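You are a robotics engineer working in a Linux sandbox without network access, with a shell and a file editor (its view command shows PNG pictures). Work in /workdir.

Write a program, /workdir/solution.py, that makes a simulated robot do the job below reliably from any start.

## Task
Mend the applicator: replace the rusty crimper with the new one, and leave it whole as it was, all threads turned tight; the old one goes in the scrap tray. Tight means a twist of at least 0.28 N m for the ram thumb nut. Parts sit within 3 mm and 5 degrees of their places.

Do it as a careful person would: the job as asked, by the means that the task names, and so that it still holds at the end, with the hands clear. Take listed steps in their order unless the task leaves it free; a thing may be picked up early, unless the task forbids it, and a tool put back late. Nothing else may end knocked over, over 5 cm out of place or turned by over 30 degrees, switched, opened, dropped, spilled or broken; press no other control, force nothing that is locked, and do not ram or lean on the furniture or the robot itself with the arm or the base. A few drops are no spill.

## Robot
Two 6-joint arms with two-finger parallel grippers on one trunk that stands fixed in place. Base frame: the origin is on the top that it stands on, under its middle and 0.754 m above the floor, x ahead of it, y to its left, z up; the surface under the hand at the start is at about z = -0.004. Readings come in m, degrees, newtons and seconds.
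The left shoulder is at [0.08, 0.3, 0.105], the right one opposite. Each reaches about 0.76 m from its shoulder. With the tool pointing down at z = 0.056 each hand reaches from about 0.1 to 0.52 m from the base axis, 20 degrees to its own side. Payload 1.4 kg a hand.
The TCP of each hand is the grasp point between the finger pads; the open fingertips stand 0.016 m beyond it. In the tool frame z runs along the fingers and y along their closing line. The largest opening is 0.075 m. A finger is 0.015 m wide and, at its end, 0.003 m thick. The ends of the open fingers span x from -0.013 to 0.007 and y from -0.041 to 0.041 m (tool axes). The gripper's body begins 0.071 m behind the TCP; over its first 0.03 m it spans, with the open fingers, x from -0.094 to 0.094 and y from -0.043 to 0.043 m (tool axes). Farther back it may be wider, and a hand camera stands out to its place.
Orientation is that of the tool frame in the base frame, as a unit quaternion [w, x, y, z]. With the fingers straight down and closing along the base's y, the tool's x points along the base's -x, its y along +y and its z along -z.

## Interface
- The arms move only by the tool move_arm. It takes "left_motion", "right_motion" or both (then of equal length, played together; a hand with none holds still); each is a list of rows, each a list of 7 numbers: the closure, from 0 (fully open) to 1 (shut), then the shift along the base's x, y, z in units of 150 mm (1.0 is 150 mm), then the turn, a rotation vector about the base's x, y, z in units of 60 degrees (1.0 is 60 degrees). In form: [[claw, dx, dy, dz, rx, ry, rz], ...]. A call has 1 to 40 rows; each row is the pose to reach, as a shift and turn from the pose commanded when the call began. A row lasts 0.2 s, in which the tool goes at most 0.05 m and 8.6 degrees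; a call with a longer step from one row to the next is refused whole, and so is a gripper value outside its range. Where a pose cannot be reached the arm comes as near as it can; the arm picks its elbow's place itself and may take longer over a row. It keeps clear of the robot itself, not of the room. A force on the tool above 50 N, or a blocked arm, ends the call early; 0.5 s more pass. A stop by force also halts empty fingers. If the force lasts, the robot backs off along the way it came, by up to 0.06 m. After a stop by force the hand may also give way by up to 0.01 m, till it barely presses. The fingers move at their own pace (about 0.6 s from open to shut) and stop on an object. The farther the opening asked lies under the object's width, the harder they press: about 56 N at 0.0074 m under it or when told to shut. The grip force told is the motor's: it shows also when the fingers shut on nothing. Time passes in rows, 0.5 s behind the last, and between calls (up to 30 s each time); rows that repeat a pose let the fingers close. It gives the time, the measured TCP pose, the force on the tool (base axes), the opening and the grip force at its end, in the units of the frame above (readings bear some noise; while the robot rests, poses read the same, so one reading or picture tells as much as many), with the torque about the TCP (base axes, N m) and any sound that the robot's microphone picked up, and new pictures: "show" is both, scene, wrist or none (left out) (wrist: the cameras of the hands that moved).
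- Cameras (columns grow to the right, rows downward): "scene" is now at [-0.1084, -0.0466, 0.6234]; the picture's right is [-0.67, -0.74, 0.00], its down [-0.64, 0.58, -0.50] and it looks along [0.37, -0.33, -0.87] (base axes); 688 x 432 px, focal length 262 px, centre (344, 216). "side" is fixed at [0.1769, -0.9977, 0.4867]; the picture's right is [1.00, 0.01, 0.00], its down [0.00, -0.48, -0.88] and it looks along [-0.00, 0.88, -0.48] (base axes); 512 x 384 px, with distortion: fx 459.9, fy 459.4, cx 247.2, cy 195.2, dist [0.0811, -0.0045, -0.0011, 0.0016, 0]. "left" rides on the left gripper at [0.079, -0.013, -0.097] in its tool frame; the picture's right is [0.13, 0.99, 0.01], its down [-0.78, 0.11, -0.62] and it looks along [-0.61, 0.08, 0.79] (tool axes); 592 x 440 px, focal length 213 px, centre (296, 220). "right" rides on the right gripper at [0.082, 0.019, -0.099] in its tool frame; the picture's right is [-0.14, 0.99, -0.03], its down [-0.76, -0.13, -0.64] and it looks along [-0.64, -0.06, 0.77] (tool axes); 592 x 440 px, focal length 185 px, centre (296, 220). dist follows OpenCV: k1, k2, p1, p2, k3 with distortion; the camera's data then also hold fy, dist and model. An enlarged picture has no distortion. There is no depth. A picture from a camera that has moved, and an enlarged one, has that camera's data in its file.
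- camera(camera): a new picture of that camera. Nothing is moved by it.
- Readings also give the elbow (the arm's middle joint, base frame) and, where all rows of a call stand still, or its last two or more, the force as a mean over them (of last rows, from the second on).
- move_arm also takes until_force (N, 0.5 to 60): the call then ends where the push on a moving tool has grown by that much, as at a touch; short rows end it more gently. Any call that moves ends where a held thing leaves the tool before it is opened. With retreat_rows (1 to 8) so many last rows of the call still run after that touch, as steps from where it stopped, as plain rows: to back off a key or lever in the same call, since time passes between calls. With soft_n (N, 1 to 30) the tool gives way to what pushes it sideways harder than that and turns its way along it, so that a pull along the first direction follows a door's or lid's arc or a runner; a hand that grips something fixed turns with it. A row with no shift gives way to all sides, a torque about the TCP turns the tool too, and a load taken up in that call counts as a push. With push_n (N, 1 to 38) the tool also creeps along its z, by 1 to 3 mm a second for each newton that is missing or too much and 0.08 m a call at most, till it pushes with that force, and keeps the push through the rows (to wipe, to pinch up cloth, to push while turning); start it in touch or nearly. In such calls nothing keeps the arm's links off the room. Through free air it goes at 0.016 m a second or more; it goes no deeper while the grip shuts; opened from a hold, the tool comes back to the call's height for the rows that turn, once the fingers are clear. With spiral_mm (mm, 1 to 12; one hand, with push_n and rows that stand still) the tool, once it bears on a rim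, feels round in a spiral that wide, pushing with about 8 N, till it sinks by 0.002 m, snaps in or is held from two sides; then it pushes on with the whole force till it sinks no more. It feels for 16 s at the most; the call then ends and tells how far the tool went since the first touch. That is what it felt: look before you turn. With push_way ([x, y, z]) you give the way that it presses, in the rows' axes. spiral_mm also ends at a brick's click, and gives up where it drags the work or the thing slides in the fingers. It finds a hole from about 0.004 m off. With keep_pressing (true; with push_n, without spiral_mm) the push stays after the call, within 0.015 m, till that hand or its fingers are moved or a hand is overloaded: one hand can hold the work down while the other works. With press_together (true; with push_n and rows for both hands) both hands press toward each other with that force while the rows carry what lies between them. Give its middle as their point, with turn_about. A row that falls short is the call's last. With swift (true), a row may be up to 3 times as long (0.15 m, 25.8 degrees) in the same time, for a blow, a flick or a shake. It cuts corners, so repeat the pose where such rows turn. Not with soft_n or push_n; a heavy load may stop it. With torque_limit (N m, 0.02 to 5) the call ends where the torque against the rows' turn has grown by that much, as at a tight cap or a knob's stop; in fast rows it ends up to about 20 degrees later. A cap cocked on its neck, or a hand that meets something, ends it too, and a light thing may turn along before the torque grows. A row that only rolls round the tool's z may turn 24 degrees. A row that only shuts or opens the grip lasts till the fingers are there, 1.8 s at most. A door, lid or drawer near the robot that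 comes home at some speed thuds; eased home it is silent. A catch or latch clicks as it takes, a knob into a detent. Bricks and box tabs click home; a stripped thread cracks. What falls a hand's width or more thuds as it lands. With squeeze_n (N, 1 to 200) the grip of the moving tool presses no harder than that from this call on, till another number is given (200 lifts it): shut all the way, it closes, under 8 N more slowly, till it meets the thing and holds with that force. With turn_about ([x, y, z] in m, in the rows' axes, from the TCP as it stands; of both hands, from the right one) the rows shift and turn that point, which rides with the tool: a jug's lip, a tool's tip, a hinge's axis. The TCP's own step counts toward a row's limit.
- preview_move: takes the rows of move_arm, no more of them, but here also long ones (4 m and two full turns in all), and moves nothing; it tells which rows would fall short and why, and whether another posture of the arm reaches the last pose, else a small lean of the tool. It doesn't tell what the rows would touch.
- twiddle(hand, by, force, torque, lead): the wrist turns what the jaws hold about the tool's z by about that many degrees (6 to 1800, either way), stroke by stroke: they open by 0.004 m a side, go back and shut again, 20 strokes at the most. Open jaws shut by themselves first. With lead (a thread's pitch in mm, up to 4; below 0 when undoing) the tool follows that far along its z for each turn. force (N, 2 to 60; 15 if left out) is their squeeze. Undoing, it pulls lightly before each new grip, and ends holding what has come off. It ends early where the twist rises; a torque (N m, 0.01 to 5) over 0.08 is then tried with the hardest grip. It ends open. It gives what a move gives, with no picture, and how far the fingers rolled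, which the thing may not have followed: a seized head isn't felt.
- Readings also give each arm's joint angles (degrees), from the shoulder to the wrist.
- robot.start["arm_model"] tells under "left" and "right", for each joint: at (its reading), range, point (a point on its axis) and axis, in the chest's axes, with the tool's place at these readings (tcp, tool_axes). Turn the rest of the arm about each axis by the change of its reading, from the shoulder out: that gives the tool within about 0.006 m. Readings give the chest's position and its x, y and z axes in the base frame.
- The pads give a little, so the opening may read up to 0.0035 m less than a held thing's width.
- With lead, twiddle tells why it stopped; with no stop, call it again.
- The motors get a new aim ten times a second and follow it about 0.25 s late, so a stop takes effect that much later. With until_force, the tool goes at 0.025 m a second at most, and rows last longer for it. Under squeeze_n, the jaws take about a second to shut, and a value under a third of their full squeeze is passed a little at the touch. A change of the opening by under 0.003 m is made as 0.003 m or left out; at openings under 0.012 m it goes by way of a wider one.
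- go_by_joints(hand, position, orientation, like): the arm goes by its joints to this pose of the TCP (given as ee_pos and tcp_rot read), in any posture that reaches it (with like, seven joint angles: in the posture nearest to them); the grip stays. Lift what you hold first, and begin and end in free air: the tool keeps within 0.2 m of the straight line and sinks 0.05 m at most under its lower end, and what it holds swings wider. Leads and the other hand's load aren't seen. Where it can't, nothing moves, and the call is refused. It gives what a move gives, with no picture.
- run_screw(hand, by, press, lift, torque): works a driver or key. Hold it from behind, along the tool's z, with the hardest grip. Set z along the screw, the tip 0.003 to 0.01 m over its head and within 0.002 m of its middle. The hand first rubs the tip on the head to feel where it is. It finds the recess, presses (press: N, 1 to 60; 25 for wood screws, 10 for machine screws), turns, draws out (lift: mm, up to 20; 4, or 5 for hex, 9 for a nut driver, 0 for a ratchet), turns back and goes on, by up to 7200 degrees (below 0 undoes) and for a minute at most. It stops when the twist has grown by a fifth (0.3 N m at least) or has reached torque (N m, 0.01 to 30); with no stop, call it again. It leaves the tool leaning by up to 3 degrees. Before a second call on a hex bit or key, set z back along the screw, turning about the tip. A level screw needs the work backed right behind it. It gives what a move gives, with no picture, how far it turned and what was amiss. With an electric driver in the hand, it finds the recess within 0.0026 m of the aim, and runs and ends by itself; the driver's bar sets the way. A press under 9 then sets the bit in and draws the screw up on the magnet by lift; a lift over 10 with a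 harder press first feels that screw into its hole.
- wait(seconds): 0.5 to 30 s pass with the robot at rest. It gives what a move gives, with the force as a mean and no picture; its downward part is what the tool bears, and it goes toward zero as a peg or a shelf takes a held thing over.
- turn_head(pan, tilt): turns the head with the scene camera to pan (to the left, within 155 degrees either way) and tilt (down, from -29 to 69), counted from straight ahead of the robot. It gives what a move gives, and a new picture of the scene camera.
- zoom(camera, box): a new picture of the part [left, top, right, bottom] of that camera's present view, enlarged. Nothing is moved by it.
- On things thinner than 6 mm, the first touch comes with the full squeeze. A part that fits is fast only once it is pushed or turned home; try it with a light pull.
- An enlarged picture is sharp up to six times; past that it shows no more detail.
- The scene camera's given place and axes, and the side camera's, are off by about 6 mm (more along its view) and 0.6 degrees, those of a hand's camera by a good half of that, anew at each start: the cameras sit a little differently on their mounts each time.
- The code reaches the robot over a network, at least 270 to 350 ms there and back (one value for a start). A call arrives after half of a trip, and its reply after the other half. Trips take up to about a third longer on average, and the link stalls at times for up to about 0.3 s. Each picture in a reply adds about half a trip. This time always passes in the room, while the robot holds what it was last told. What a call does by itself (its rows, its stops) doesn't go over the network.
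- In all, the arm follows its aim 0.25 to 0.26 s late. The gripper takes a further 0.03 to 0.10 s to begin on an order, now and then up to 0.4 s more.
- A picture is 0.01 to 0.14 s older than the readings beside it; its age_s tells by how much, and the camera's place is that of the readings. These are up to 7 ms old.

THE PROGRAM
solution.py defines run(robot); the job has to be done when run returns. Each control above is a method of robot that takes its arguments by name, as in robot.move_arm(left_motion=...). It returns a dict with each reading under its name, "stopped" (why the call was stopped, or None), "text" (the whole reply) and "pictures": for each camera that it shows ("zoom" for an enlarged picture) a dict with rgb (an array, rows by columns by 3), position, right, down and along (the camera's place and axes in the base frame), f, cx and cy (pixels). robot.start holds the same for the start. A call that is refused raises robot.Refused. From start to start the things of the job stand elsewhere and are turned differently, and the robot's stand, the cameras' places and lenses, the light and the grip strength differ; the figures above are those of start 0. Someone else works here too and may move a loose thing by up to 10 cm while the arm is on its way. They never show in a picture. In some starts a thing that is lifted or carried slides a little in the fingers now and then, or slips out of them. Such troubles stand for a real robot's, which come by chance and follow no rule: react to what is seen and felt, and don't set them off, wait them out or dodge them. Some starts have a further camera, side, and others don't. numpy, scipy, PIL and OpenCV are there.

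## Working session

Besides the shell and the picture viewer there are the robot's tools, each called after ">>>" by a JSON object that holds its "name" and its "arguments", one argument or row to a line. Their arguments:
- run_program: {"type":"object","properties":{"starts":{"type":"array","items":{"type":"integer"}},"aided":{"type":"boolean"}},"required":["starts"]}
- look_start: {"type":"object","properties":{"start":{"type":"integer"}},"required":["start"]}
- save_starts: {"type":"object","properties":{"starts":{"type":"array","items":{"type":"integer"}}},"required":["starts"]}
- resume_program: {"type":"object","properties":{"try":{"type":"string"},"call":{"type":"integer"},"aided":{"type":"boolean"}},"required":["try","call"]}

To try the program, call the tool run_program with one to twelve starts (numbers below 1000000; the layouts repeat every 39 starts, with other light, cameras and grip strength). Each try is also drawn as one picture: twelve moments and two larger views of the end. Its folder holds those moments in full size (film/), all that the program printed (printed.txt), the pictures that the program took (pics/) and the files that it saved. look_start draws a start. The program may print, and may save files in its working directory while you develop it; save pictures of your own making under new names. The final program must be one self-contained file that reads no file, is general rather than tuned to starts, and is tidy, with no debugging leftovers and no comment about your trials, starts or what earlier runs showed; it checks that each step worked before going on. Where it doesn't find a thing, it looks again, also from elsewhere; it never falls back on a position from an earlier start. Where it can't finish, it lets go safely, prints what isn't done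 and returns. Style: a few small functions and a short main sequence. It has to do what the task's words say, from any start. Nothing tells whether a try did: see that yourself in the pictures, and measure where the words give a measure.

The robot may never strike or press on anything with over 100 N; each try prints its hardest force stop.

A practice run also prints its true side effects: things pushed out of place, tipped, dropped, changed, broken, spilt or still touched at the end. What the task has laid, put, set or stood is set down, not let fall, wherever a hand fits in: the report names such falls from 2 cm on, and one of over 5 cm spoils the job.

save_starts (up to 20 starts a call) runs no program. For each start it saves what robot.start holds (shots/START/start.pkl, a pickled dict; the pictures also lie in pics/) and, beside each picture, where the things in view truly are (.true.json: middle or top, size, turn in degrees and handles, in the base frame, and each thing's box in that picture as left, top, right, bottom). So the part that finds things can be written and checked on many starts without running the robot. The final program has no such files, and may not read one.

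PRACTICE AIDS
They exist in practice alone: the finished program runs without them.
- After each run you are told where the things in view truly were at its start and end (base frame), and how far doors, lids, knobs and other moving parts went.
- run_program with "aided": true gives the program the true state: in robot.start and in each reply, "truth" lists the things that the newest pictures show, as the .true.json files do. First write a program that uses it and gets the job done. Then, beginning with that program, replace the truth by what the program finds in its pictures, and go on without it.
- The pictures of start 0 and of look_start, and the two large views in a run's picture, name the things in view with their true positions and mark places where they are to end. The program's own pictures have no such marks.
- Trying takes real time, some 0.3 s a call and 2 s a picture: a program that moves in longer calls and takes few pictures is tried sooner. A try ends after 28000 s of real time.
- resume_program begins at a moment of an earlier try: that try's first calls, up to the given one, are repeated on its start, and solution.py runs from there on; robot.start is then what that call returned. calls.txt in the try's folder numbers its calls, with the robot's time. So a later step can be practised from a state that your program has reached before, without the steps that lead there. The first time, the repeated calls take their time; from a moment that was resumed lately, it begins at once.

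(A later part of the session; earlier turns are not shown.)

```bash
cd /workdir; sed -n 330,760p dev/sol.py
```

```text
# ---------------------------------------------------------------- the arm

class Arm:
    """One arm, moved and read in true poses: its readings corrected by a model of their errors."""
    JOINTS = [0, 1, 3, 4, 5, 6]
    STICK = np.array([.4, .6, .75, .45, .35, .5])    # how far friction lets each joint lag
    SWING = 270    # the reach within which no tall things stand

    def __init__(self, robot, side):
        self.robot, self.side, self.reply = robot, side, robot.start
        model, chest = robot.start["arm_model"][side], 1000 * np.array(robot.start["chest position"])
        self.home, self.limits, axes, points = (
            np.array(model[key], float)[self.JOINTS] for key in ("at", "range", "axis", "point"))
        self.axes, self.points = axes / norm(axes, axis=1, keepdims=True), 1000 * points + chest
        self.tool = pose(1000 * np.array(model["tcp"]) + chest)
        self.tool[:3, :3] = Rotation.from_matrix(np.transpose(model["tool_axes"])).as_matrix()
        self.foot = self.points[0] * [1, 1, 0]
        self.set_errors(np.zeros(16))
        self.aim, self.opening, self.load = self.told, 75, []
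        self.lens = robot.camera(camera=side)["pictures"][side]
        self.told_mount = self.mount = inv(self.told) @ camera_pose(self.lens)

    def read(self, name):
        return np.array(self.reply[f"{self.side}_{name}"])

    @property
    def joints(self):
        return self.read("joint angles")[self.JOINTS]

    @property
    def gap(self):
        return 1000 * self.read("finger_gap")

    @property
    def told(self):
        turn = Rotation.from_quat(np.roll(self.read("tcp_rot"), -1)).as_rotvec(degrees=True)
        return pose(1000 * self.read("ee_pos"), turn)

    @property
    def hand(self):
        return self.corrected(self.told, self.joints)

    def forward(self, joints):
        """The tool's pose at these joint angles, and its motion per degree of each."""
        T, axes, points = np.eye(4), [], []
        for axis, point, angle in zip(self.axes, self.points, joints - self.home):
            axes.append(T[:3, :3] @ axis)
            points.append(moved(T, point))
            turn = pose(point, axis * angle)
            turn[:3, 3] -= turn[:3, :3] @ point
            T = T @ turn
        T = T @ self.tool
        return T, np.c_[np.radians(np.cross(axes, T[:3, 3] - np.array(points))), axes].T

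    def set_errors(self, x):
        """The joints' zeros, the hand's seat, the foot's tilt, and how shoulder and elbow sag with the lever."""
        self.offsets, self.flange = x[:6], step(x[6:12])
        self.stand = pose(self.foot, (*x[12:14], 0)) @ pose(-self.foot)
        self.sag = np.r_[0, x[14:16] + [.25, .45], 0, 0, 0] / 250

    def corrected(self, told, joints):
        plain, J = self.forward(joints)
        true, _ = self.forward(joints + self.offsets - self.sag * np.degrees(J[2]))
        return self.stand @ true @ inv(plain) @ told @ self.flange

    def solve(self, hand):
        """The joint readings at which the hand truly has this pose, and their room to the limits."""
        wrist = moved(hand, moved(inv(self.tool), self.points[5])) - self.foot
        bearing = np.degrees(np.arctan2(wrist[1], wrist[0]))
        roll = (heading(hand) - bearing) % 360 - 180
        joints = np.array([bearing * np.sign(self.axes[0, 2]), 10, 80, 85, 90, roll * np.sign(self.axes[5, 2])])
        for _ in range(25):
            told, J = self.forward(joints)
            miss = difference(hand, self.corrected(told, joints))
            if norm(miss) < .02:
                return joints, min((joints - self.limits[:, 0]).min(), (self.limits[:, 1] - joints).min())
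            joints = joints + np.clip(np.linalg.lstsq(J, miss, rcond=None)[0], -20, 20)
        return joints, -90

    def aim_for(self, hand):
        """The pose that the motors read when the hand truly has this one."""
        return self.forward(self.solve(hand)[0])[0]

    def rows(self, aims, opening):
        rows, before = [], np.zeros(3)
        for aim in aims:
            shift, turn = np.split(difference(aim, self.aim), 2)
            before = min(turn, turn * (1 - 360 / max(norm(turn), 1e-9)), key=lambda r: norm(r - before))
            rows.append(np.r_[1 - opening / 75, shift / 150, before / 60].tolist())
        return {f"{self.side}_motion": rows}

    def follow(self, ways, pace=30, turn=8, **options):
        """Go through these aims; tells whether it got to the end."""
        aims = [aim for a, b in zip([self.aim] + ways, ways) for aim in between(a, b, pace, turn)]
        for first in range(0, len(aims), 40):
            batch = aims[first:first + 40]
            self.reply = self.robot.move_arm(**self.rows(batch, self.opening), **options)
            self.aim = batch[-1]
            short = "out of reach" in self.reply["text"] and norm(difference(self.told, self.aim)) > 4
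            if short or self.reply["stopped"]:
                self.aim = self.told
                return False
        return True

    def route(self, hand, floor=lambda at: 0):
        """Aims that lead to a pose by the joints: no lower than the floor, and swinging round at short reach."""
        start, end = corners = [self.joints, np.clip(self.solve(hand)[0], *(self.limits + [2, -2]).T)]
        (near, inner), (far, outer) = sorted((self.polar(self.forward(j)[0])[1], list(j)) for j in corners)
        if far > max(near, self.SWING) + 10:
            share = min(1, (far - self.SWING) / (far - near))
            corners.insert(1, outer + np.subtract(inner, outer) * [0, 1, 1, 1, 1, 0] * share)
        ways = [self.forward(joints)[0] for a, b in zip(corners, corners[1:])
                for joints in np.linspace(a, b, int(abs(b - a) @ [1, .7, .7, 0, 1, 1] / 15) + 3)]
        goal = ways[-1].copy()
        sag = goal[2, 3] - self.corrected(goal, end)[2, 3]
        for way, z in zip(ways, np.linspace(self.told[2, 3], goal[2, 3], len(ways))):
            way[2, 3] = max(z, floor(way) + sag)
        return ways + [goal]

    def reaches(self, hands, opening):
        """Whether the hand, so far open, can go through these poses."""
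        if min(self.solve(hand)[1] for hand in hands) < 2:
            return False
        aims = self.route(hands[0]) + [self.aim_for(hand) for hand in hands[1:]]
        return "every row is in reach" in self.robot.preview_move(**self.rows(aims[-40:], opening))["text"]

    def slide(self, hand, pace=8):
        """Go straight to a pose, each joint led by as much as it will lag."""
        start, end = self.solve(self.hand)[0], self.solve(hand)[0]
        lead = self.STICK * np.tanh(8 * (end - start) / max(1, abs(end - start).max()))
        return self.follow([self.forward(joints + lead)[0] for joints in (start, end)], pace)

    def settle(self, hand, within=.8):
        """Come to rest at a pose: a dying wiggle frees the joints from their friction."""
        joints, trim = self.solve(hand)[0], np.eye(4)
        wiggle = [self.forward(joints + self.STICK * [1, 1, -1, 1, 1, 1] * size)[0]
                  for size in [*(2.6 * (-.87) ** np.arange(12)), 0]]
        for _ in range(4):
            aims = [aim @ trim for aim in wiggle]
            arrived = self.follow(between(self.aim, aims[-1], 10, 6) + aims, 45)
            miss = difference(self.hand, hand)
            trim = trim @ step(as_step(inv(self.told) @ wiggle[-1]) * (1 if norm(miss) > 1.5 else .4))
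            if not arrived or norm(self.read("force")) > 15 or norm(miss * [1, 1, .8, .4, .4, .4]) < within:
                break
        if norm(miss[:3]) > 3:
            raise Trouble("the hand did not get to its place")
        if arrived:
            self.aim = self.aim @ inv(trim)

    def grip(self, opening):
        self.opening = float(opening)
        self.follow([self.aim] * 2)

    def look(self, solids=None, margin=10, box=None):
        """A picture of the hand's camera, enlarged to just show these solids."""
        whole = Picture(self.lens, self.hand @ self.mount, [])
        if solids is not None:
            uv = np.clip(whole.pixels(np.vstack(solids)), 0, whole.size)
            least = max(.25, whole.f / 3.2 / norm(np.vstack(solids).mean(0) - whole.camera[:3, 3]))
            half = whole.size / 2 * np.clip(((np.ptp(uv, axis=0) + 2 * margin) / whole.size).max(), least, .95)
            middle = np.clip((uv.min(0) + uv.max(0)) / 2, half, whole.size - half)
            box = np.r_[middle - half, middle + half] / np.tile(whole.size, 2)
        if box is None:
            data = self.robot.camera(camera=self.side)["pictures"][self.side]
        else:
            box = [int(v) for v in box * np.tile(whole.size, 2)]
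            data = self.robot.zoom(camera=self.side, box=box)["pictures"]["zoom"]
        hand = self.corrected(camera_pose(data) @ inv(self.told_mount), self.joints)
        return Picture(data, hand @ self.mount, [moved(hand, s) for s in finger_shape(self.gap).solids + self.load])

    def polar(self, T):
        """Bearing and distance of a pose from the arm's foot."""
        x, y, _ = T[:3, 3] - self.foot
        return np.degrees(np.arctan2(y, x)), np.hypot(x, y)

    def lookout(self, bearing, distance, height=150, lean=0):
        """A pose from which the camera looks outward over the bench."""
        return level(self.foot, bearing) @ pose((distance, 0, height), (0, -lean, 0)) @ pointing_down((0, 0, 0), 180)


# ---------------------------------------------------------------- calibration

def measure_mount(arm):
    """Find how the camera truly sits on the hand, from the fingers at two openings."""
    seen = []
    for opening in (22, 75):
        arm.grip(opening)
        fingers = finger_shape(opening)
        picture = arm.look([moved(arm.hand, fingers.edges[fingers.edges[:, 2] > -35, :3])])
        picture.camera, picture.screens = arm.told_mount, []
        guesses = [pose((x, y, 0)) for x in (-4, 0, 4) for y in (-4, 0, 4)]
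        match = best_of(picture.fit(fingers, g, [4, 4, 4, .3, .3, .3], 4) for g in guesses)
        if match.support < .6:
            return False
        seen.append(match)
    info = sum(m.info for m in seen) + np.diag(1 / np.square([4, 4, 4, .25, .25, .25]))
    error = np.linalg.solve(info, sum(m.info @ as_step(m.pose) for m in seen))
    arm.mount = inv(step(error)) @ arm.told_mount
    return True


def spot_body(picture, scale, around, radius, yaws):
    """The applicator in a picture whose camera may be some degrees off."""
    body, stack = sized(BODY, scale), sized(STACK, scale)

    def fit(guess, reach):
        return picture.fit(body, guess, [20, 20, 20, 4, 4, 4], reach, [moved(guess, s) for s in stack.solids])

    guesses = picture.candidates(body, [level(around, yaw) for yaw in yaws], radius, 2.5, 8)
    rough = [fit(guess, reach) for guess in guesses for reach in (6, 14)]
    return best_of(fit(m.pose, 4) for m in rough)


def adjust(arm, views):
    """Fit the arm's errors and the applicator's pose and size to all views of it."""
    first = views[0][0] @ arm.mount @ views[0][2]
    spread = np.r_[.3, .7, .7, 3, 3, 3, [.7] * 3, [.2] * 3, 1.5, 1.5, .3, .3, 50, 50, 20, 10, .06]

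    def apply(x):
        arm.set_errors(x[:16])
        return level(first[:3, 3] * [1, 1, 0] + x[16:19], heading(first) + x[19]), 1 + x[20]

    def misses(x):
        body, scale = apply(x)
        rows = []
        for told, joints, seen in views:
            seen = pose(seen[:3, 3] * (scale - 1)) @ seen
            found = arm.corrected(told, joints) @ arm.mount @ seen
            rows.append(as_step(inv(body) @ found) / [.5, .4, .4, .2, .2, .2])
        return np.r_[np.ravel(rows), x / spread]

    return apply(least_squares(misses, 0 * spread, x_scale=spread, loss="soft_l1", f_scale=2).x)


def find_applicator(arms):
    """The arm that has the applicator before it, and a first view of that."""
    for bearing, distance in ((0, 170), (30, 190), (-30, 190), (0, 240), (0, 130)):
        for arm in arms:
            arm.set_errors(np.zeros(16))
            arm.follow(arm.route(arm.lookout(bearing, distance)))
            picture = arm.look()
            match = best_of(spot_body(picture, 1, arm.foot + [220, 0, z], 230, range(0, 360, 4))
                            for z in range(-30, 31, 15))
            if match.support > .82:
                return arm, picture, match
    raise Trouble("the applicator was not found")


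def calibrate(arm, picture, match):
    """Look at the applicator from all round; gives the corrected arm, and the applicator's pose and size."""
    def view(scale):
        seen = inv(picture.camera) @ match.pose
        seen[:3, 3] /= scale
        return picture.told @ inv(arm.told_mount), arm.joints, seen

    views = [view(1)]
    body, scale = adjust(arm, views)
    mounted = False
    for out, aside, height, roll in ((0, 0, 150, 0), (0, 0, 120, 50), (0, 0, 115, 95), (-20, -90, 125, 70),
                                     (45, 0, 140, 0), (-45, 0, 115, 0), (0, 0, 145, -50), (0, 0, 115, -95),
                                     (-20, 100, 125, -70)):
        bearing, distance = arm.polar(body)
        place = (max(distance + out, 125), aside, body[2, 3] + height)
        arm.follow(arm.route(level(arm.foot, bearing) @ pointing_down(place, 180 + roll)))
        mounted = mounted or measure_mount(arm)
        picture = arm.look([moved(body, s * scale) for s in BODY.solids], 25 if len(views) < 4 else 10)
        match = spot_body(picture, scale, body[:3, 3], 40, heading(body) + np.arange(-9, 10, 3))
        if match.support > .75:
            views.append(view(scale))
            body, scale = adjust(arm, views)
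    if len(views) < 6 or not mounted:
        raise Trouble("the applicator could not be measured")
    return arm, *adjust(arm, views[1:])


# ---------------------------------------------------------------- the parts

Sighting = namedtuple("Sighting", "pose support face")
UPRIGHT, ON_SIDE, UPSIDE_DOWN, ASLANT = range(4)


class Part:
    """A part of the applicator: its looks, its place in it, and where and on which face it was last seen."""

    def __init__(self, name, shape, scale, home, hues=None):
        self.name, self.hues, self.is_nut = name, hues, shape is NUT
        if self.is_nut:
            faces = [shape, upset(NUT_BESIDE, (0, 90, 0)), upset(NUT_BELOW, (0, 180, 0)), upset(NUT_BESIDE, (0, 36, 0))]
            self.yaws = [[0], range(0, 360, 15)] * 2
        else:
            faces = [shape, upset(wire_frame(shape), (90, 0, 0))]
            self.yaws = [range(-90, 90 if shape is SPACER or shape is CLAMP else 270, 5)] * 2
        self.shapes = [sized(face, scale) for face in faces]
        self.home, self.pose, self.face = pose(np.multiply(home, scale)), None, 0
        self.mounted, self.lost = True, False
        self.misses = 0    # how often in a row it could not be grasped
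        self.free_turns = 0    # how far a nut is known to run before it meets its seat
        self.reach, self.width, _ = self.shape.solids[0].max(0) * [1, 2, 1]

    @property
    def shape(self):
        return self.shapes[self.face]

    def solids(self, at=None):
        return [moved(self.pose if at is None else at, s) for s in self.shape.solids]

    def holds(self):
        """Upright poses of the hand that holds the part by its middle, in the part's frame."""
        if self.is_nut:
            yaws = (180, 0) if self.face in (ON_SIDE, ASLANT) else (180, 0, 270, 225, 315)
            return [pointing_down((0, 0, 6 - self.face + FINGERTIP), yaw) @ pose((3, 0, 0)) for yaw in yaws]
        return [pointing_down((0, 0, 1.5 + FINGERTIP), yaw) for yaw in (180, 0) if not self.face]

    def awkward_holds(self, bearing):
        """Holds off the middle, askew, or leaning along the bearing from the arm; the plainest first."""
        def axis(hold):
            across = inv(self.pose)[:3, :3] @ level((0, 0, 0), bearing)[:3, 1]
            return hold[:3, 1] * np.sign(hold[:3, 1] @ across) if self.is_nut else across

        ways = product([0] if self.is_nut else (0, 25, -22, 45), (0, 8, -15, 15, -30), (0, 20, -20, 45, -45))
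        holds = [pose((x, 0, abs(lean) / 20), axis(hold) * lean) @ level((0, 0, 0), skew) @ hold
                 for x, lean, skew in sorted(ways, key=lambda way: np.abs(way) @ [.4, 2, .7])
                 if abs(skew) / 2 - 33 < x < self.reach - 8 - abs(skew) / 2 for hold in self.holds()]
        return [hold for hold in holds if abs(hold[2, 1]) < .15]

    def squared(self, hold):
        """What a hold becomes as the pads turn a plate square to themselves."""
        turn = 0 if self.is_nut else 90 - (heading(hold) + 90) % 180
        return level(hold[:3, 3], turn) @ pose(-hold[:3, 3]) @ hold

    def opening(self, hold):
        """How wide the fingers open to go round the part."""
        return self.width + 14 + (0 if self.is_nut else 35 * abs(hold[0, 1]))

    def has_colour(self, picture, corners):
        """Whether the part's colour shows between these corners, glare and reflections aside."""
        spots = lines((corners + corners.mean(0)) / 2, gap=3)[:, :3]
        hue, saturation, _ = cv2.cvtColor(picture.colours(picture.pixels(spots)[None]), cv2.COLOR_RGB2HSV)[0].T
        if self.hues is None:
            return np.mean(saturation < .35) > .25
        return np.mean(saturation > .3) > .2 and self.hues[0] < np.median(hue[saturation > .3]) < self.hues[1]


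def is_red(image):
    red, green, blue = cv2.split(image)
    return (red > 1.7 * green) & (green - blue < .3 * (red - blue))


def spot_tray(picture, z):
    """The pose of the red tray's floor, if all of the tray is in the picture."""
    frame, grid = pose((*picture.camera[:2, 3], z + TRAY_RIM)), np.arange(-450, 450, 2.)
    image, valid = picture.from_above(frame, grid)
    red = (valid & is_red(image)).astype("u1")
    red = cv2.morphologyEx(cv2.medianBlur(red, 3), cv2.MORPH_CLOSE, np.ones((25, 25)))
    for outline in cv2.findContours(red, cv2.RETR_EXTERNAL, cv2.CHAIN_APPROX_SIMPLE)[0]:
        middle, (a, b), angle = cv2.minAreaRect(grid[outline].astype("f4"))
        if 125 < max(a, b) < 200 and 72 < min(a, b) < 130:
            return frame @ level((*middle, TRAY_FLOOR - TRAY_RIM), angle + 90 * (b > a))
    return None


def inside(mask):
    """How far each cell of a 2 mm grid lies inside a mask."""
    return 2 * cv2.distanceTransform(mask.astype("u1"), cv2.DIST_L2, 5)


def bare_table(picture, frame, grid):
    """Where a picture shows nothing but the table, on a grid in a frame's plane, and where it is valid."""
    image, valid = picture.from_above(frame, grid)
    smooth = valid & (np.max(edge_maps(image), axis=0) < .35)
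    tint = cv2.blur(image / (image.sum(2, keepdims=True) + 1), (3, 3))
    near = np.hypot(*np.meshgrid(grid, grid)) < 330
    return smooth & (norm(tint - np.median(tint[smooth & near], axis=0), axis=2) < .04), valid


# ---------------------------------------------------------------- the bench

class Bench:
    """What the arm knows of the bench, and how it finds, takes and sets down parts there."""
    # How uncertain a part's pose is, along and about its axes.
    LEVEL, LEANING, IN_HAND = [8, 8, 8, .3, .3, 8], [8, 8, 8, 15, 15, 8], [3, .7, .7, .7, 1.5, 1.5]
    GRID = np.arange(-600, 600, 2.)    # of the table, about the arm's foot

    def __init__(self, arm, body, scale):
        self.arm, self.body, self.scale = arm, body, scale
        self.nuts = [Part("thumb nut", NUT, scale, (x, 0, SEAT + 4 * THICK)) for x in (STUD_X, -STUD_X)]
        self.plates = [Part("clamp plate", CLAMP, scale, (0, 0, SEAT + 3 * THICK)),
                       Part("outer punch", PUNCH, scale, (0, 0, SEAT + 2 * THICK)),
                       Part("blue spacer", SPACER, scale, (0, 0, SEAT + THICK), (190, 250))]
        self.rusty = Part("rusty crimper", CRIMPER, scale, (0, 0, SEAT), (5, 32))
        self.new = Part("new crimper", CRIMPER, scale, (0, 0, SEAT), (32, 70))
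        self.parts = [*self.nuts, *self.plates, self.rusty, self.new]
        for part in self.parts:
            part.pose = body @ part.home
        self.new.pose, self.new.mounted, self.new.lost = body @ pose((180, 0, 0)), False, True
        self.held, self.hold, self.tray = None, None, body @ pose((-230, 0, 0))
        self.beyond = body @ pose((0, -80 * np.sign(moved(inv(body), arm.foot)[1]), 0))
        self.bare, self.room, self.table, self.off_table = np.zeros((4, len(self.GRID), len(self.GRID)), "u1")

    def fixed(self, shape):
        return [moved(self.body, s * self.scale) for s in shape.solids]

    def over_studs(self, part, by):
        """How far above its seat a part is when it clears the studs by so much."""
        return STUD_TOP * self.scale + by - part.home[2, 3]

    def floor(self, at):
        """The height at which the hand and its load pass over everything."""
        distance = apart(at, self.body) - (self.held.reach if self.held else 40)
        return self.body[2, 3] + 32 + self.scale * np.interp(distance, [55, 120], [80, 42])

    def travel(self, hand):
        """Go to a pose over everything; slowly near the arm's own foot."""
        arm = self.arm
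        arm.follow(arm.route(hand, self.floor), 25 if min(arm.polar(arm.hand)[1], arm.polar(hand)[1]) > 150 else 10)
        self.check_load()
        if "force" in (arm.reply["stopped"] or ""):
            raise Trouble("the hand met something on its way")

    def close_ups(self, at):
        """Poses from which the camera looks down on a place, from its right and from its left."""
        bearing, distance = self.arm.polar(at)
        hand = self.arm.lookout(bearing, np.clip(distance, 160, 290), self.body[2, 3] + 130)
        return [hand @ level((0, 0, 0), roll) for roll in (90, -90)]

    def lookouts(self, near):
        """Poses from which all within reach is seen, those for the surroundings of near first."""
        poses = [self.arm.lookout(bearing, 190) for bearing in (-90, -45, 0, 45, 90)] + self.close_ups(self.beyond)
        poses += [self.arm.lookout(bearing, 260, 210, 15) for bearing in (-80, -50, -17, 17, 50, 80)]
        return sorted(poses, key=lambda hand: apart(hand @ pose((0, 0, hand[2, 3])), near))
```

```bash
cd /workdir; sed -n 760,1075p dev/sol.py
```

```text
        return sorted(poses, key=lambda hand: apart(hand @ pose((0, 0, hand[2, 3])), near))

    def survey(self, near):
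        """Pictures of the bench, from one place after another."""
        for hand in self.lookouts(near):
            self.look_from(hand)
            yield from (self.arm.look(box=np.array([left, 0, left + .6, .6])) for left in (.2, 0, .4))

    def look_from(self, hand):
        if norm(difference(self.arm.hand, hand)) > 25:
            self.travel(hand)
        if not self.held and self.arm.opening < 75:
            self.arm.grip(75)
        self.map_table()

    def over_base(self, at):
        x, y, _ = (inv(self.body) @ at)[:3, 3] / self.scale
        return abs(x + 15) < 105 and abs(y) < 45

    def height(self, at):
        """How far a pose is above the table, or above the applicator's base."""
        return at[2, 3] - self.body[2, 3] - (9 * self.scale if self.over_base(at) else 1)

    def others(self, part):
        return [other for other in self.parts if other is not part and not other.lost]

    def cells(self, points):
        return np.clip((points - self.arm.foot)[..., :2] - self.GRID[0], 0, np.ptp(self.GRID)).astype("i4") // 2

    def map_table(self):
        """Note for each cell of the grid how far the table is bare all round it, and how far it is past its back."""
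        bare, valid = bare_table(self.arm.look(), pose((*self.arm.foot[:2], self.body[2, 3])), self.GRID)
        self.bare[valid] = bare[valid]
        for solid in self.fixed(BODY) + [s for part in self.others(None) for s in part.solids()]:
            cv2.fillConvexPoly(self.bare, cv2.convexHull(self.cells(solid)), 0)
        self.room = inside(self.bare)
        self.table |= self.room > 10
        for solid in (self.fixed(BODY)[0], moved(self.tray, TRAY)):
            cv2.fillConvexPoly(self.table, cv2.convexHull(self.cells(solid)), 1)
        grown = inside(self.table == 0) < 80    # shrunk back, this takes in the things on the table
        self.off_table = inside(inside(grown) < 80) * (self.GRID > self.body[0, 3] - self.arm.foot[0] + 70)

    def is_vacant(self, part, at):
        """Whether a part can be there: not in a bin or a drawing, in the applicator or in another part's place."""
        inner, (u, v) = moved(at, [(0, 0, 10)]), self.cells(at[:3, 3])
        on_bench = self.off_table[v, u] < 15 + part.reach / 4
        alike = [p for p in self.others(part) if p.mounted or (p.hues, p.is_nut) == (part.hues, part.is_nut)]
        taken = any(apart(at, p.pose) < 12 and at[2, 3] < p.pose[2, 3] + 4 for p in alike)
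        return on_bench and not taken and not hidden(inner, inner[0] + [0, 0, 1], self.fixed(BODY), 0)[0]

    def spot(self, part, picture, around, radius, cell):
        """The best sighting of a part within a radius, whichever way it lies."""
        def fit(guesses, spread, reaches=(2, 4), doubt=0):
            matches = [picture.fit(shape, g, spread, n * cell, screens, .45) for g, n in product(guesses, reaches)]
            best = best_of(m for m in matches if picture.looks_onto(m.pose) and self.is_vacant(part, m.pose))
            return Sighting(best.pose, best.support - doubt, face)

        def grounded(at):
            ray = moved(at, shape.solids[0].mean(0)) - picture.camera[:3, 3]
            at = pose(ray * -self.height(at) / ray[2]) @ at
            turns = (-30, 0, 30) if face == ASLANT else (0, 180)
            nudges = product((-2, 0, 2), (-5, -2.5, 0, 2.5, 5), turns) if len(yaws) > 1 else [(0, 0, 0)]
            spread = [8, 8, .3, .3, 5 if face == ASLANT else .3, 8]
            return fit([at @ level((x, y, 0), yaw) for x, y, yaw in nudges], spread, [1.5])

        def leaning(at):
            tips = [(0, 0), (-35, 0), (35, 0), (0, -20), (0, 20)]
            guesses = [at @ pose((0, y + roll / 8, 0), (roll, pitch, 0)) for roll, pitch in tips for y in (-4, 0, 4)]
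            return fit(guesses, self.LEANING, doubt=.1)

        stack = [s for p in self.others(part) if p.mounted for s in p.solids()]
        screens, sightings = self.fixed(BODY)[1:] + self.fixed(STUDS) + stack, []
        for face, (shape, yaws) in enumerate(zip(part.shapes, part.yaws)):
            layers = [[level(around + [0, 0, z], heading(part.pose) + yaw) for yaw in yaws] for z in (-5, 5)]
            guesses = [guess for poses in layers for guess in picture.candidates(shape, poses, radius, cell, 3)]
            seen = fit([g for g in guesses if part.has_colour(picture, moved(g, shape.solids[0]))], self.LEVEL)
            if face == part.face and tilt(part.pose) > 5 and norm(around - part.pose[:3, 3]) < 1:
                sightings.append(leaning(part.pose))
            if seen.support < .35:
                continue
            if face == ON_SIDE or part.is_nut and (self.height(seen.pose) < 4 or not self.over_base(seen.pose)):
                sightings.append(grounded(seen.pose))
                if self.height(seen.pose) < 9 and seen.pose[2, 3] > self.body[2, 3]:
                    sightings.append(seen._replace(support=seen.support - .1))
            else:
                sightings += [seen, leaning(seen.pose)]
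        return best_of(sightings)

    def sight(self, part, trust=.17):
        """Look closely whether a part is there, and how it lies; trust adds to the support of the expected."""
        seen = self.spot(part, self.arm.look(part.solids(), 25), part.pose[:3, 3], 40, 1.2)
        expected = seen.support > 0 and seen.face == part.face and norm(difference(seen.pose, part.pose)) < 7
        part.lost = seen.support + trust * expected < (.6 if part.is_nut else .65)
        if not part.lost:
            part.pose, part.face = seen.pose, seen.face
        return not part.lost

    def confirm(self, part, seen):
        """Whether close looks from two places agree with a sighting."""
        part.pose, part.face = seen.pose, seen.face
        if not self.sight(part, 0):
            return False
        first = part.pose
        hands = self.close_ups(first) + self.lookouts(first)
        for hand in [hand for hand in hands if norm(difference(hand, self.arm.hand)) > 60][:3]:
            self.look_from(hand)
            if self.sight(part, 0) and apart(part.pose, first) < (7 if part.is_nut else 10):
                return True
        part.lost = True
        return False

    def find(self, part):
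        """Search the table and the top of the applicator for a part."""
        places = [(x, y, 6) for x in range(-420, 421, 140) for y in range(-280, 281, 140)]
        places = moved(self.body, places + [(0, 0, z) for z in (30, 50, 70)])
        places = places[norm(places - self.arm.foot, axis=1) < 560]
        for picture in self.survey(part.pose):
            sightings = sorted((self.spot(part, picture, at, 72, 1.8) for at in places), key=lambda s: -s.support)
            if any(seen.support > .5 and self.confirm(part, seen) for seen in sightings[:3]):
                seat = self.body @ part.home
                if apart(part.pose, seat) < 5 and part.pose[2, 3] < seat[2, 3] + self.over_studs(part, -4):
                    part.pose, part.face, part.mounted = seat, UPRIGHT, True
                for other in self.others(part):    # it may have knocked them aside
                    if not other.mounted and apart(other.pose, part.pose) < 70:
                        self.sight(other)
                return
        raise Trouble(f"the {part.name} was not found")

    def find_tray(self):
        for picture in self.survey(self.tray):
            tray = spot_tray(picture, self.body[2, 3])
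            if tray is not None:
                self.tray = tray
                return self.map_table()
        raise Trouble("the scrap tray was not found")

    def open_places(self, near, back=0, ahead=0, yaws=(lambda bearing: 0,)):
        """Poses on the bare table with room for the fingers so far behind and ahead; the nearest first."""
        spots = [level((*self.arm.foot[:2], self.body[2, 3]), bearing) @ pose((distance, 0, 0))
                 for bearing in range(-100, 101, 2) for distance in range(175, 340, 10)]
        spots.sort(key=lambda spot: apart(spot, near))
        spine = [(x, 0, 0) for x in np.linspace(-back, ahead, 12)]
        bearing, distance = self.arm.polar(self.body)
        for hand in [self.arm.lookout(bearing, distance + 75)] + self.lookouts(near):
            self.look_from(hand)
            for yaw in yaws:
                places = np.array([level(spot[:3, 3], yaw(heading(spot))) for spot in spots])
                u, v = self.cells(np.array([moved(place, spine) for place in places])).T
                places = places[self.room[v, u].min(0) > 32]
                yield from (places[i] for i in (0, 4, 8, 14, 22, 35, 60, 100) if i < len(places))
        raise Trouble("no free place was found")

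    def free_place(self, part, hold=None):
        """A place beyond the applicator to lay a part, if need be by this hold, and to take it from to its seat."""
        hold = self.hold if self.held else hold
        holds = part.holds()[:1] if part.is_nut else self.holds_for(part, self.body @ part.home)
        yaws = [lambda _, by=by: heading(self.body) + by for by in (0, 180, 90, 270)]
        for place in self.open_places(self.beyond, *((0, 0) if part.is_nut else (14, part.reach - 20)), yaws):
            if any(self.can_handle(part, place, other) for other in holds) and (
                    hold is None or self.can_handle(part, place, hold)):
                return place

    def overhangs(self, hand, opening):
        """Whether fingers, gripper or wrist are so far past the table's back that they meet the leaflet there."""
        tips = [(0, side * (opening / 2 + 4), FINGERTIP) for side in (-1, 1)]
        wrist = moved(hand, (-44, 0, -160)) + [75, 0, -10]
        points = np.vstack([wrist, moved(hand, [*tips, *product((-94, 94), (-20, 20), [-71])])])
        u, v = self.cells(points).T
        return any(self.off_table[v, u] > 16 + (points[:, 2] - self.body[2, 3]) / 2)

    def gets_to(self, part, hand, opening):
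        """Whether the hand gets to a pose at a part from above, with some room, and keeps clear of all else."""
        solids = self.fixed(BODY) + self.fixed(STUDS) + [s for p in self.others(part) for s in p.solids()]
        tops = np.vstack([lines(solid[1::2], gap=4)[:, :3] for solid in solids + [moved(self.tray, TRAY)]])
        fingers = [moved(raised(hand, 5), s) for s in finger_shape(opening).solids]
        below, above = (raised(hand, z)[:3, 3] for z in (-1e4, 1e4))
        if hidden(tops, below, fingers, 3).any() or hidden(np.vstack(fingers) - [0, 0, 2.5], above, solids, 0).any():
            return False
        inward = pose((self.arm.foot - hand[:3, 3]) * [5, 5, 0] / self.arm.polar(hand)[1])
        hands = [raised(hand, 45), raised(hand, -3), inward @ hand]
        return not self.overhangs(hand, opening) and self.arm.reaches(hands, opening)

    def can_handle(self, part, at, hold):
        return self.gets_to(part, at @ hold, part.opening(hold))

    def holds_for(self, part, goal):
        return [hold for hold in part.holds() if goal is None or self.can_handle(part, goal, hold)]

    def choose_hold(self, part, holds):
        """The first of these holds that the hand gets to; after each miss, a later one."""
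        usable = (hold for hold in holds if self.can_handle(part, part.pose, hold))
        return [None, *islice(usable, part.misses + 1)][-1]

    def holding(self):
        return -3.5 < self.arm.gap - self.held.width < 2.5

    def check_load(self):
        part = self.held
        if part and not self.holding():
            if not part.mounted:
                part.pose, part.lost = self.arm.hand @ inv(self.hold), True
            self.let_go()
            self.arm.slide(raised(self.arm.hand, 25))
            raise Trouble(f"the {part.name} is not between the fingers")

    def close_on(self, part, hold):
        self.arm.grip(0)
        self.held, self.hold, self.arm.load = part, hold, part.solids(inv(hold))
        part.mounted &= self.holding()
        self.check_load()

    def let_go(self):
        self.arm.grip(min(75, max(self.held.width, self.arm.gap) + 14))
        self.held, self.arm.load = None, []

    def measure_hold(self):
        """See how the part sits between the fingers."""
        part, hand = self.held, self.arm.hand
        guess, self.arm.load = hand @ inv(self.hold), []
        picture = self.arm.look(part.solids(guess), 40 if part.is_nut else 15)
        match = best_of(picture.fit(part.shape, guess, self.IN_HAND, reach) for reach in (2, 4, 8))
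        if match.support < .85:
            slips = [pose((0, 0, z), (0, pitch, 0)) for z in (0, 2, -2) for pitch in (0, 5, -5, 10, -10)]
            match = best_of(picture.fit(part.shape, hand @ slip @ inv(self.hold), self.IN_HAND, reach)
                            for slip in slips for reach in (2, 4, 8))
        if match.support > .5:
            self.hold = inv(match.pose) @ hand
        self.arm.load = part.solids(inv(self.hold))
        return match.support > .5

    def take(self, part, hold):
        """Grasp a part, if it still lies as it was seen; tells whether it did."""
        arm, expected, face = self.arm, part.pose, part.face
        arm.opening, part.misses = part.opening(hold), part.misses + 1
        self.travel(raised(expected @ hold, 30))
        if not (part.mounted or self.sight(part) and part.face == face and norm(difference(part.pose, expected)) < 12):
            return False
        hand = part.pose @ hold
        arm.slide(raised(hand, 14))
        arm.settle(raised(hand, 0 if part.mounted else 12))
        if not part.mounted:
            arm.slide(hand, 3)
        if difference(arm.hand, hand)[2] > 4:    # a finger stands on something beside the part
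            arm.grip(part.width + 3)
            arm.slide(raised(hand, -2), 3)
        self.close_on(part, part.squared(inv(part.pose) @ arm.hand))
        part.misses = 0
        return True

    def way_out(self, part):
        """The direction that takes a part away from the applicator, or else toward the open table."""
        x, y, _ = (inv(self.body) @ part.pose)[:3, 3]
        way = self.body[:3, :3] @ [x - np.clip(x, -75, 45), y, 0]
        if norm(way) > 80:
            way = difference(next(self.open_places(part.pose)), part.pose)[:3] * [1, 1, 0]
        return way / norm(way)

    def pushes(self, part):
        """Beginning and end of each stroke with which the shut fingers might push a part into the open."""
        corners, way = np.vstack(part.shape.solids), self.way_out(part)
        middle = (corners.min(0) + corners.max(0)) * [.5, .5, 1]
        sides = sorted([*np.eye(3)[:2], *-np.eye(3)[:2]], key=lambda side: part.pose[:3, :3] @ side @ way)
        for side in np.roll(sides[:3], -part.misses, 0):
            start = moved(part.pose, middle + side * (np.ptp(corners, axis=0) / 2 + 9)) + [0, 0, FINGERTIP - 5]
            shift = pose((.35 * way - part.pose[:3, :3] @ side) * [45, 45, 0])
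            if self.arm.polar(shift @ part.pose)[1] > min(140, self.arm.polar(part.pose)[1] - 5):
                for yaw in sorted(range(0, 360, 30), key=lambda yaw: yaw % 90):
                    hand = pointing_down(start, heading(part.pose) + yaw)
                    yield hand, shift @ hand

    def push(self, part):
        """Push a part that cannot be grasped as it lies."""
        arm = self.arm
        stroke = next((ends for ends in self.pushes(part) if all(self.gets_to(part, hand, 0) for hand in ends)), None)
        part.lost, part.misses = True, part.misses + 1
        if stroke is None:
            raise Trouble(f"the {part.name} is out of reach")
        arm.opening = 0
        self.travel(raised(stroke[0], 25))
        arm.settle(raised(stroke[0], 12), 1.5)
        arm.slide(stroke[0], 3)
        arm.follow([arm.aim_for(stroke[1])], 5, until_force=12)
        arm.slide(raised(arm.hand, 30))

    def turn_over(self, nut, hold):
        """Stand a nut upright by quarter turns: take it leaning one way, and set it down leaning the other."""
        def leaning(by):
            return pose(turn=(0, by, 0)) @ pointing_down((0, 0, 14), 180)

        yaws = [lambda bearing, by=by: bearing + by for by in (90, -90, 60, -60, 120, -120)]
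        places = self.open_places(self.arm.lookout(self.arm.polar(nut.pose)[0], 300), 95, 95, yaws)
        holds = hold, raised(leaning(35), 5), raised(leaning(-35), 12)
        place = next(place for place in places if all(self.can_handle(nut, place, way) for way in holds))
        if not self.take(nut, hold):
            return
        self.set_down(place)
        for _ in range(4):
            pivot = pose(nut.shape.solids[0].mean(0))
            if nut.face and not nut.lost and self.take(nut, pivot @ leaning(35)):
                self.release(nut.pose @ pose((0, 0, 13), (0, -36 if nut.face == ASLANT else -70, 0)) @ inv(pivot))
                nut.face = ON_SIDE if nut.face == UPSIDE_DOWN else UPRIGHT

    def lay_better(self, part):
        """Move a part that the hand cannot take plainly to a place where it can."""
        hold = self.choose_hold(part, part.awkward_holds(self.arm.polar(part.pose)[0]))
        if hold is None or part.misses % 5 == 4:
            self.push(part)
        elif part.face:
            self.turn_over(part, hold)
        else:
            place = self.free_place(part, part.squared(hold))
            if self.take(part, hold):
                self.set_down(place)

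    def fetch(self, part, goal):
        """Get hold of a part so that it can be brought to the goal."""
```

```bash
cd /workdir; sed -n 1075,1361p dev/sol.py
```

```text
        """Get hold of a part so that it can be brought to the goal."""
        for _ in range(6):
            if part.lost:
                self.find(part)
            hold = None if part.face else self.choose_hold(part, self.holds_for(part, goal))
            if hold is None and part.mounted:
                raise Trouble(f"the {part.name} is out of reach")
            if hold is None or part.misses > 1 and not part.mounted:
                self.lay_better(part)
            elif self.take(part, hold):
                return
        raise Trouble(f"the {part.name} could not be grasped")

    def release(self, place):
        """Lower the held part till it bears, and let it go."""
        arm, hand = self.arm, place @ self.hold
        self.travel(raised(hand, 14))
        arrived = arm.slide(raised(hand, -1), 4)
        self.check_load()
        if not arrived or difference(arm.hand, hand)[2] > 12:
            raise Trouble(f"something is in the way of the {self.held.name}")
        self.let_go()
        arm.slide(raised(hand, 30), 12)

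    def set_down(self, place):
        """Put the held part down, and see that it lies there."""
        part = self.held
        self.release(place)
        part.pose = place
        if not self.sight(part):
            raise Trouble(f"the {part.name} does not lie where it was put")


# ---------------------------------------------------------------- the job

class Repair(Bench):
    """The steps of the repair. Each can be begun anew after a mishap."""
    # Twists in N m as the wrist reads them, with its own friction: a nut that has come down,
    # one that is tight, and one that is tight with a good margin.
    SEATED, TIGHT, FIRM = .24, .42, .55

    def see_body(self):
        """The applicator's pose as the camera sees it from here."""
        picture = self.arm.look(self.fixed(BODY))
        match = picture.fit(sized(BODY, self.scale), self.body, [1, 1, 1, .3, .3, .3], 3, self.fixed(STACK))
        return level(match.pose[:3, 3], heading(match.pose)) if match.support > .75 else self.body

    def rise_of(self, part):
        """How far above its seat the camera sees a part on the studs; None if it is not there."""
        seat = self.see_body() @ part.home
        picture = self.arm.look(part.solids(seat), 25)
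        screens = self.fixed(STUDS) + [s for n in self.nuts if n.mounted and n is not part for s in n.solids()]
        matches = [picture.fit(part.shape, raised(seat, z), [.5, .5, 4, .5, .5, 1], 2, screens)
                   for z in np.arange(0, self.over_studs(part, 0), 3)]
        enough = max(.5, best_of(matches).support - .1)
        return min((m.pose[2, 3] - seat[2, 3] for m in matches if m.support > enough), key=abs, default=None)

    def lift_off(self, part):
        """Draw the held part straight up off the studs."""
        hand, top = self.arm.hand, self.over_studs(part, 0)
        self.arm.slide(raised(hand, top + 10), 5)
        part.mounted = self.arm.hand[2, 3] < hand[2, 3] + top + 2
        self.check_load()
        if part.mounted:
            self.arm.slide(hand)
            self.let_go()
            raise Trouble(f"the {part.name} does not come off")

    def lower_on(self, part, depth):
        """Lead the held part onto the studs, down to so far above its seat."""
        arm, top = self.arm, self.over_studs(part, 0)
        self.travel(raised(self.body @ part.home @ self.hold, top + 10))
        for nudge in ((0, 0), (0, .5), (1.3, .5), (-1.3, .5), (0, 1.6), (0, -1)):
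            if part.face or not self.measure_hold() or tilt(self.hold) > 12:
                break
            hand = self.see_body() @ part.home @ pose((*nudge, 0)) @ self.hold
            arm.settle(raised(hand, top + 4), .7)
            arm.slide(raised(hand, top - 7), 2)
            self.check_load()
            if arm.hand[2, 3] < hand[2, 3] + top - 3.5:
                arm.slide(raised(hand, depth - 3), 4)
                self.check_load()
                if arm.hand[2, 3] < hand[2, 3] + depth + 3:
                    part.pose, part.mounted = self.body @ part.home, True
                    return
            else:    # it stands on the studs' tips, which tells how high it sits in the fingers
                self.hold = raised(self.hold, arm.hand[2, 3] - hand[2, 3] - top)
            arm.slide(raised(self.body @ part.home @ self.hold, top + 8))
            self.check_load()
        self.set_down(self.free_place(part))
        raise Trouble(f"the {part.name} did not go onto the studs")

    def stroke(self, nut, rise, rolls):
        """Poses of the hand round a nut on its stud, at these angles of the wrist."""
        seat = raised(self.body @ nut.home, np.clip(rise, 0, THREAD))
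        return [level(seat[:3, 3], self.arm.polar(seat)[0] + roll) @ nut.holds()[0] for roll in rolls]

    def widest_stroke(self, nut):
        """The angles, anticlockwise, through which the wrist has room to turn a nut."""
        for span in range(224, 31, -32):
            for first in range(-112, 113 - span, 16):
                rolls = np.arange(first, first + span + 1, NOTCH)
                hands = [raised(hand, -3) for hand in self.stroke(nut, 0, rolls[::4])]
                if self.arm.reaches(hands, nut.opening(hands[0])):
                    return rolls
        raise Trouble("there is no room to turn the thumb nut")

    def turn(self, hands, pace=8.5, **options):
        """Turn the hand through these poses; gives the number of the one that it got to."""
        arm = self.arm
        ways = hands[::-max(1, int(pace / NOTCH))][::-1]
        arm.follow([arm.aim_for(hand) for hand in ways], turn=pace, swift=pace > 8.5, **options)
        return nearest(hands, arm.hand)

    def grip_anew(self, nut, hands):
        """Let go of a nut on its stud, and take it again at the beginning of this stroke."""
        self.let_go()
        self.turn(hands[nearest(hands, self.arm.hand)::-1], 25)
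        self.arm.settle(hands[0], 1.2)
        self.close_on(nut, self.hold)

    def unscrew(self, nut):
        """Undo a nut stroke by stroke, till a light pull lifts it."""
        arm, rolls, turns = self.arm, self.widest_stroke(nut), 0
        hands = self.stroke(nut, 0, rolls)
        arm.opening = nut.opening(hands[0])
        self.travel(raised(hands[0], 28))
        arm.settle(raised(hands[0], 20), 2)
        arm.settle(hands[0], 1.2)
        self.close_on(nut, nut.holds()[0])
        while turns < THREAD / PITCH + 4:
            nut.free_turns = turns
            turns += max(self.turn(hands), 4) * NOTCH / 360
            if turns > 2.5 and self.holding():
                before = arm.hand
                self.hold = inv(raised(self.body @ nut.home, THREAD)) @ before
                arm.slide(raised(before, 11))
                if arm.hand[2, 3] > before[2, 3] + 7 and self.holding():
                    arm.slide(raised(before, 25))
                    nut.mounted = False
                    return self.check_load()
                if self.holding():
                    arm.slide(before)
            hands = self.stroke(nut, turns * PITCH, rolls)
            self.grip_anew(nut, hands)
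        self.let_go()
        raise Trouble("the thumb nut does not come off")

    def is_tight(self, twists):
        """Whether these readings show a firm twist, or one that is tight where the pads slip before that."""
        strained = sum(twist > self.SEATED for twist in twists)
        return sum(twist > np.interp(strained, [12, 30], [self.FIRM, self.TIGHT]) for twist in twists) >= 2

    def feel_round(self, hands, twists):
        """Turn step by step and note the twist, till it is tight or the grip shifts; gives how far it got."""
        at, last = 0, len(hands) - 1
        while at < last and not self.is_tight(twists):
            strained = max(twists[-6:], default=0) > self.SEATED
            at = min(last, at + (1 if strained else 4))
            self.turn([hands[at]], 2.5 if strained else 8.5)
            twists.append(self.arm.read("ft_torque")[2])
            if not self.holding() or apart(self.arm.hand, hands[at]) > 4:
                break
        return at

    def screw_down(self, nut, rolls):
        """Run the held nut down its stud; tells whether it got tight."""
        hands = [self.body @ nut.home @ level((0, 0, THREAD - 3), roll - rolls[len(rolls) // 2]) @ self.hold
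                 for roll in rolls[len(rolls) // 2:]]
        turns, twists = 0, []
        while turns < THREAD / PITCH + 4:
            free = turns + len(hands) * NOTCH / 360 < nut.free_turns
            at = self.turn(hands, torque_limit=self.FIRM) if free else 0
            turns += (at + self.feel_round(hands[at:], twists)) * NOTCH / 360
            if self.is_tight(twists):
                return True
            hands = self.stroke(nut, THREAD - turns * PITCH, rolls)
            self.grip_anew(nut, hands)
        return False

    def pick_up(self, part, goal=None):
        """Get a part into the hand and clear of the applicator."""
        if self.held is part:
            return
        if part.lost:
            self.find(part)
        if part.mounted and part.is_nut:
            return self.unscrew(part)
        self.fetch(part, goal)
        if part.mounted:
            self.lift_off(part)

    def lay_aside(self, part):
        """Take a part off, and see that it lies clear of the studs and the tray."""
        for _ in range(6):
            if part.lost:
                self.find(part)
            if part.mounted or self.held:
                place = self.free_place(part)
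                self.pick_up(part, place)
                if part.is_nut:
                    self.hold = level((0, 0, 0), 180 - heading(self.hold)) @ self.hold
                return self.set_down(place)
            if min(apart(part.pose, self.body), apart(part.pose, self.tray)) > 70:
                return
            self.lay_better(part)
        raise Trouble(f"the {part.name} lies in the way")

    def tray_below(self):
        """Whether the tray is still where it was seen."""
        picture = self.arm.look()
        spots = moved(self.tray, lines(oblong(-60, 60, -32, 32), 0, gap=4)[:, :3])
        spots = spots[picture.shows(spots)]
        return len(spots) < 10 or is_red(picture.colours(picture.pixels(spots)[None])).mean() > .75

    def scrap(self, part):
        """Lay a part into the scrap tray, and see that it lies inside."""
        self.find_tray()
        self.pick_up(part)
        middle = pose((17 * self.scale, 0, 0))
        places = [self.tray @ level((0, 0, 0), yaw + half) @ inv(middle) for yaw in (0, 20, -20) for half in (0, 180)]
        place = next((p for p in places if self.can_handle(part, p, self.hold)), None)
        if place is None:
            raise Trouble("the scrap tray is out of reach")
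        self.travel(raised(place @ self.hold, 50))
        if not self.tray_below():
            raise Trouble("the scrap tray is not where it was")
        self.set_down(place)
        self.find_tray()
        if np.any(abs(inv(self.tray) @ part.pose @ middle)[:2, 3] > 28):
            raise Trouble(f"the {part.name} does not lie in the tray")

    def mount(self, part):
        """Put a part back on the studs, a nut turned tight, and see that it sits on its seat."""
        seat = self.body @ part.home
        self.pick_up(part, None if part.is_nut else seat)
        if part.is_nut:
            rolls = self.widest_stroke(part)[::-1]
            midway = inv(seat) @ self.stroke(part, 0, rolls)[len(rolls) // 2]
            self.hold = level((0, 0, 0), heading(midway) - heading(self.hold)) @ self.hold
        self.lower_on(part, THREAD * part.is_nut)
        tight = not part.is_nut or self.screw_down(part, rolls)
        self.let_go()
        self.arm.slide(raised(self.arm.hand, 28), 12)
        rise = self.rise_of(part)
        if not tight or rise is None or abs(rise) > 2.5:
            raise Trouble(f"the {part.name} is not home")

    def withdraw(self):
        """Put down what is still held, and take the hand out of the way."""
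        if self.held and not self.held.mounted:
            with suppress(Trouble):
                persist(lambda: self.held and self.set_down(self.free_place(self.held)))
        if self.held:
            self.let_go()
        self.travel(self.arm.lookout(self.arm.polar(self.body)[0] + 45, 200, 160))


def persist(action, *things):
    """Do a step, and begin it anew if it goes wrong."""
    for left in range(6, -1, -1):
        try:
            return action(*things)
        except Trouble as trouble:
            if not left:
                raise
            print(f"Trying again: {trouble}.")


def run(robot):
    job = None
    try:
        sides = ["left", "right"][::1 if robot.start["head pan, tilt"][0] > 0 else -1]
        arms = [Arm(robot, side) for side in sides]
        job = Repair(*persist(lambda: calibrate(*find_applicator(arms))))
        job.find(job.new)
        job.find_tray()
        for part in job.nuts + job.plates:
            persist(job.lay_aside, part)
        persist(job.scrap, job.rusty)
        for part in [job.new] + job.plates[::-1] + job.nuts:
            persist(job.mount, part)
        print("The applicator is mended.")
    except (Trouble, robot.Refused) as trouble:
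        print(f"The repair is not finished: {trouble}.")
    if job:
        job.withdraw()
```

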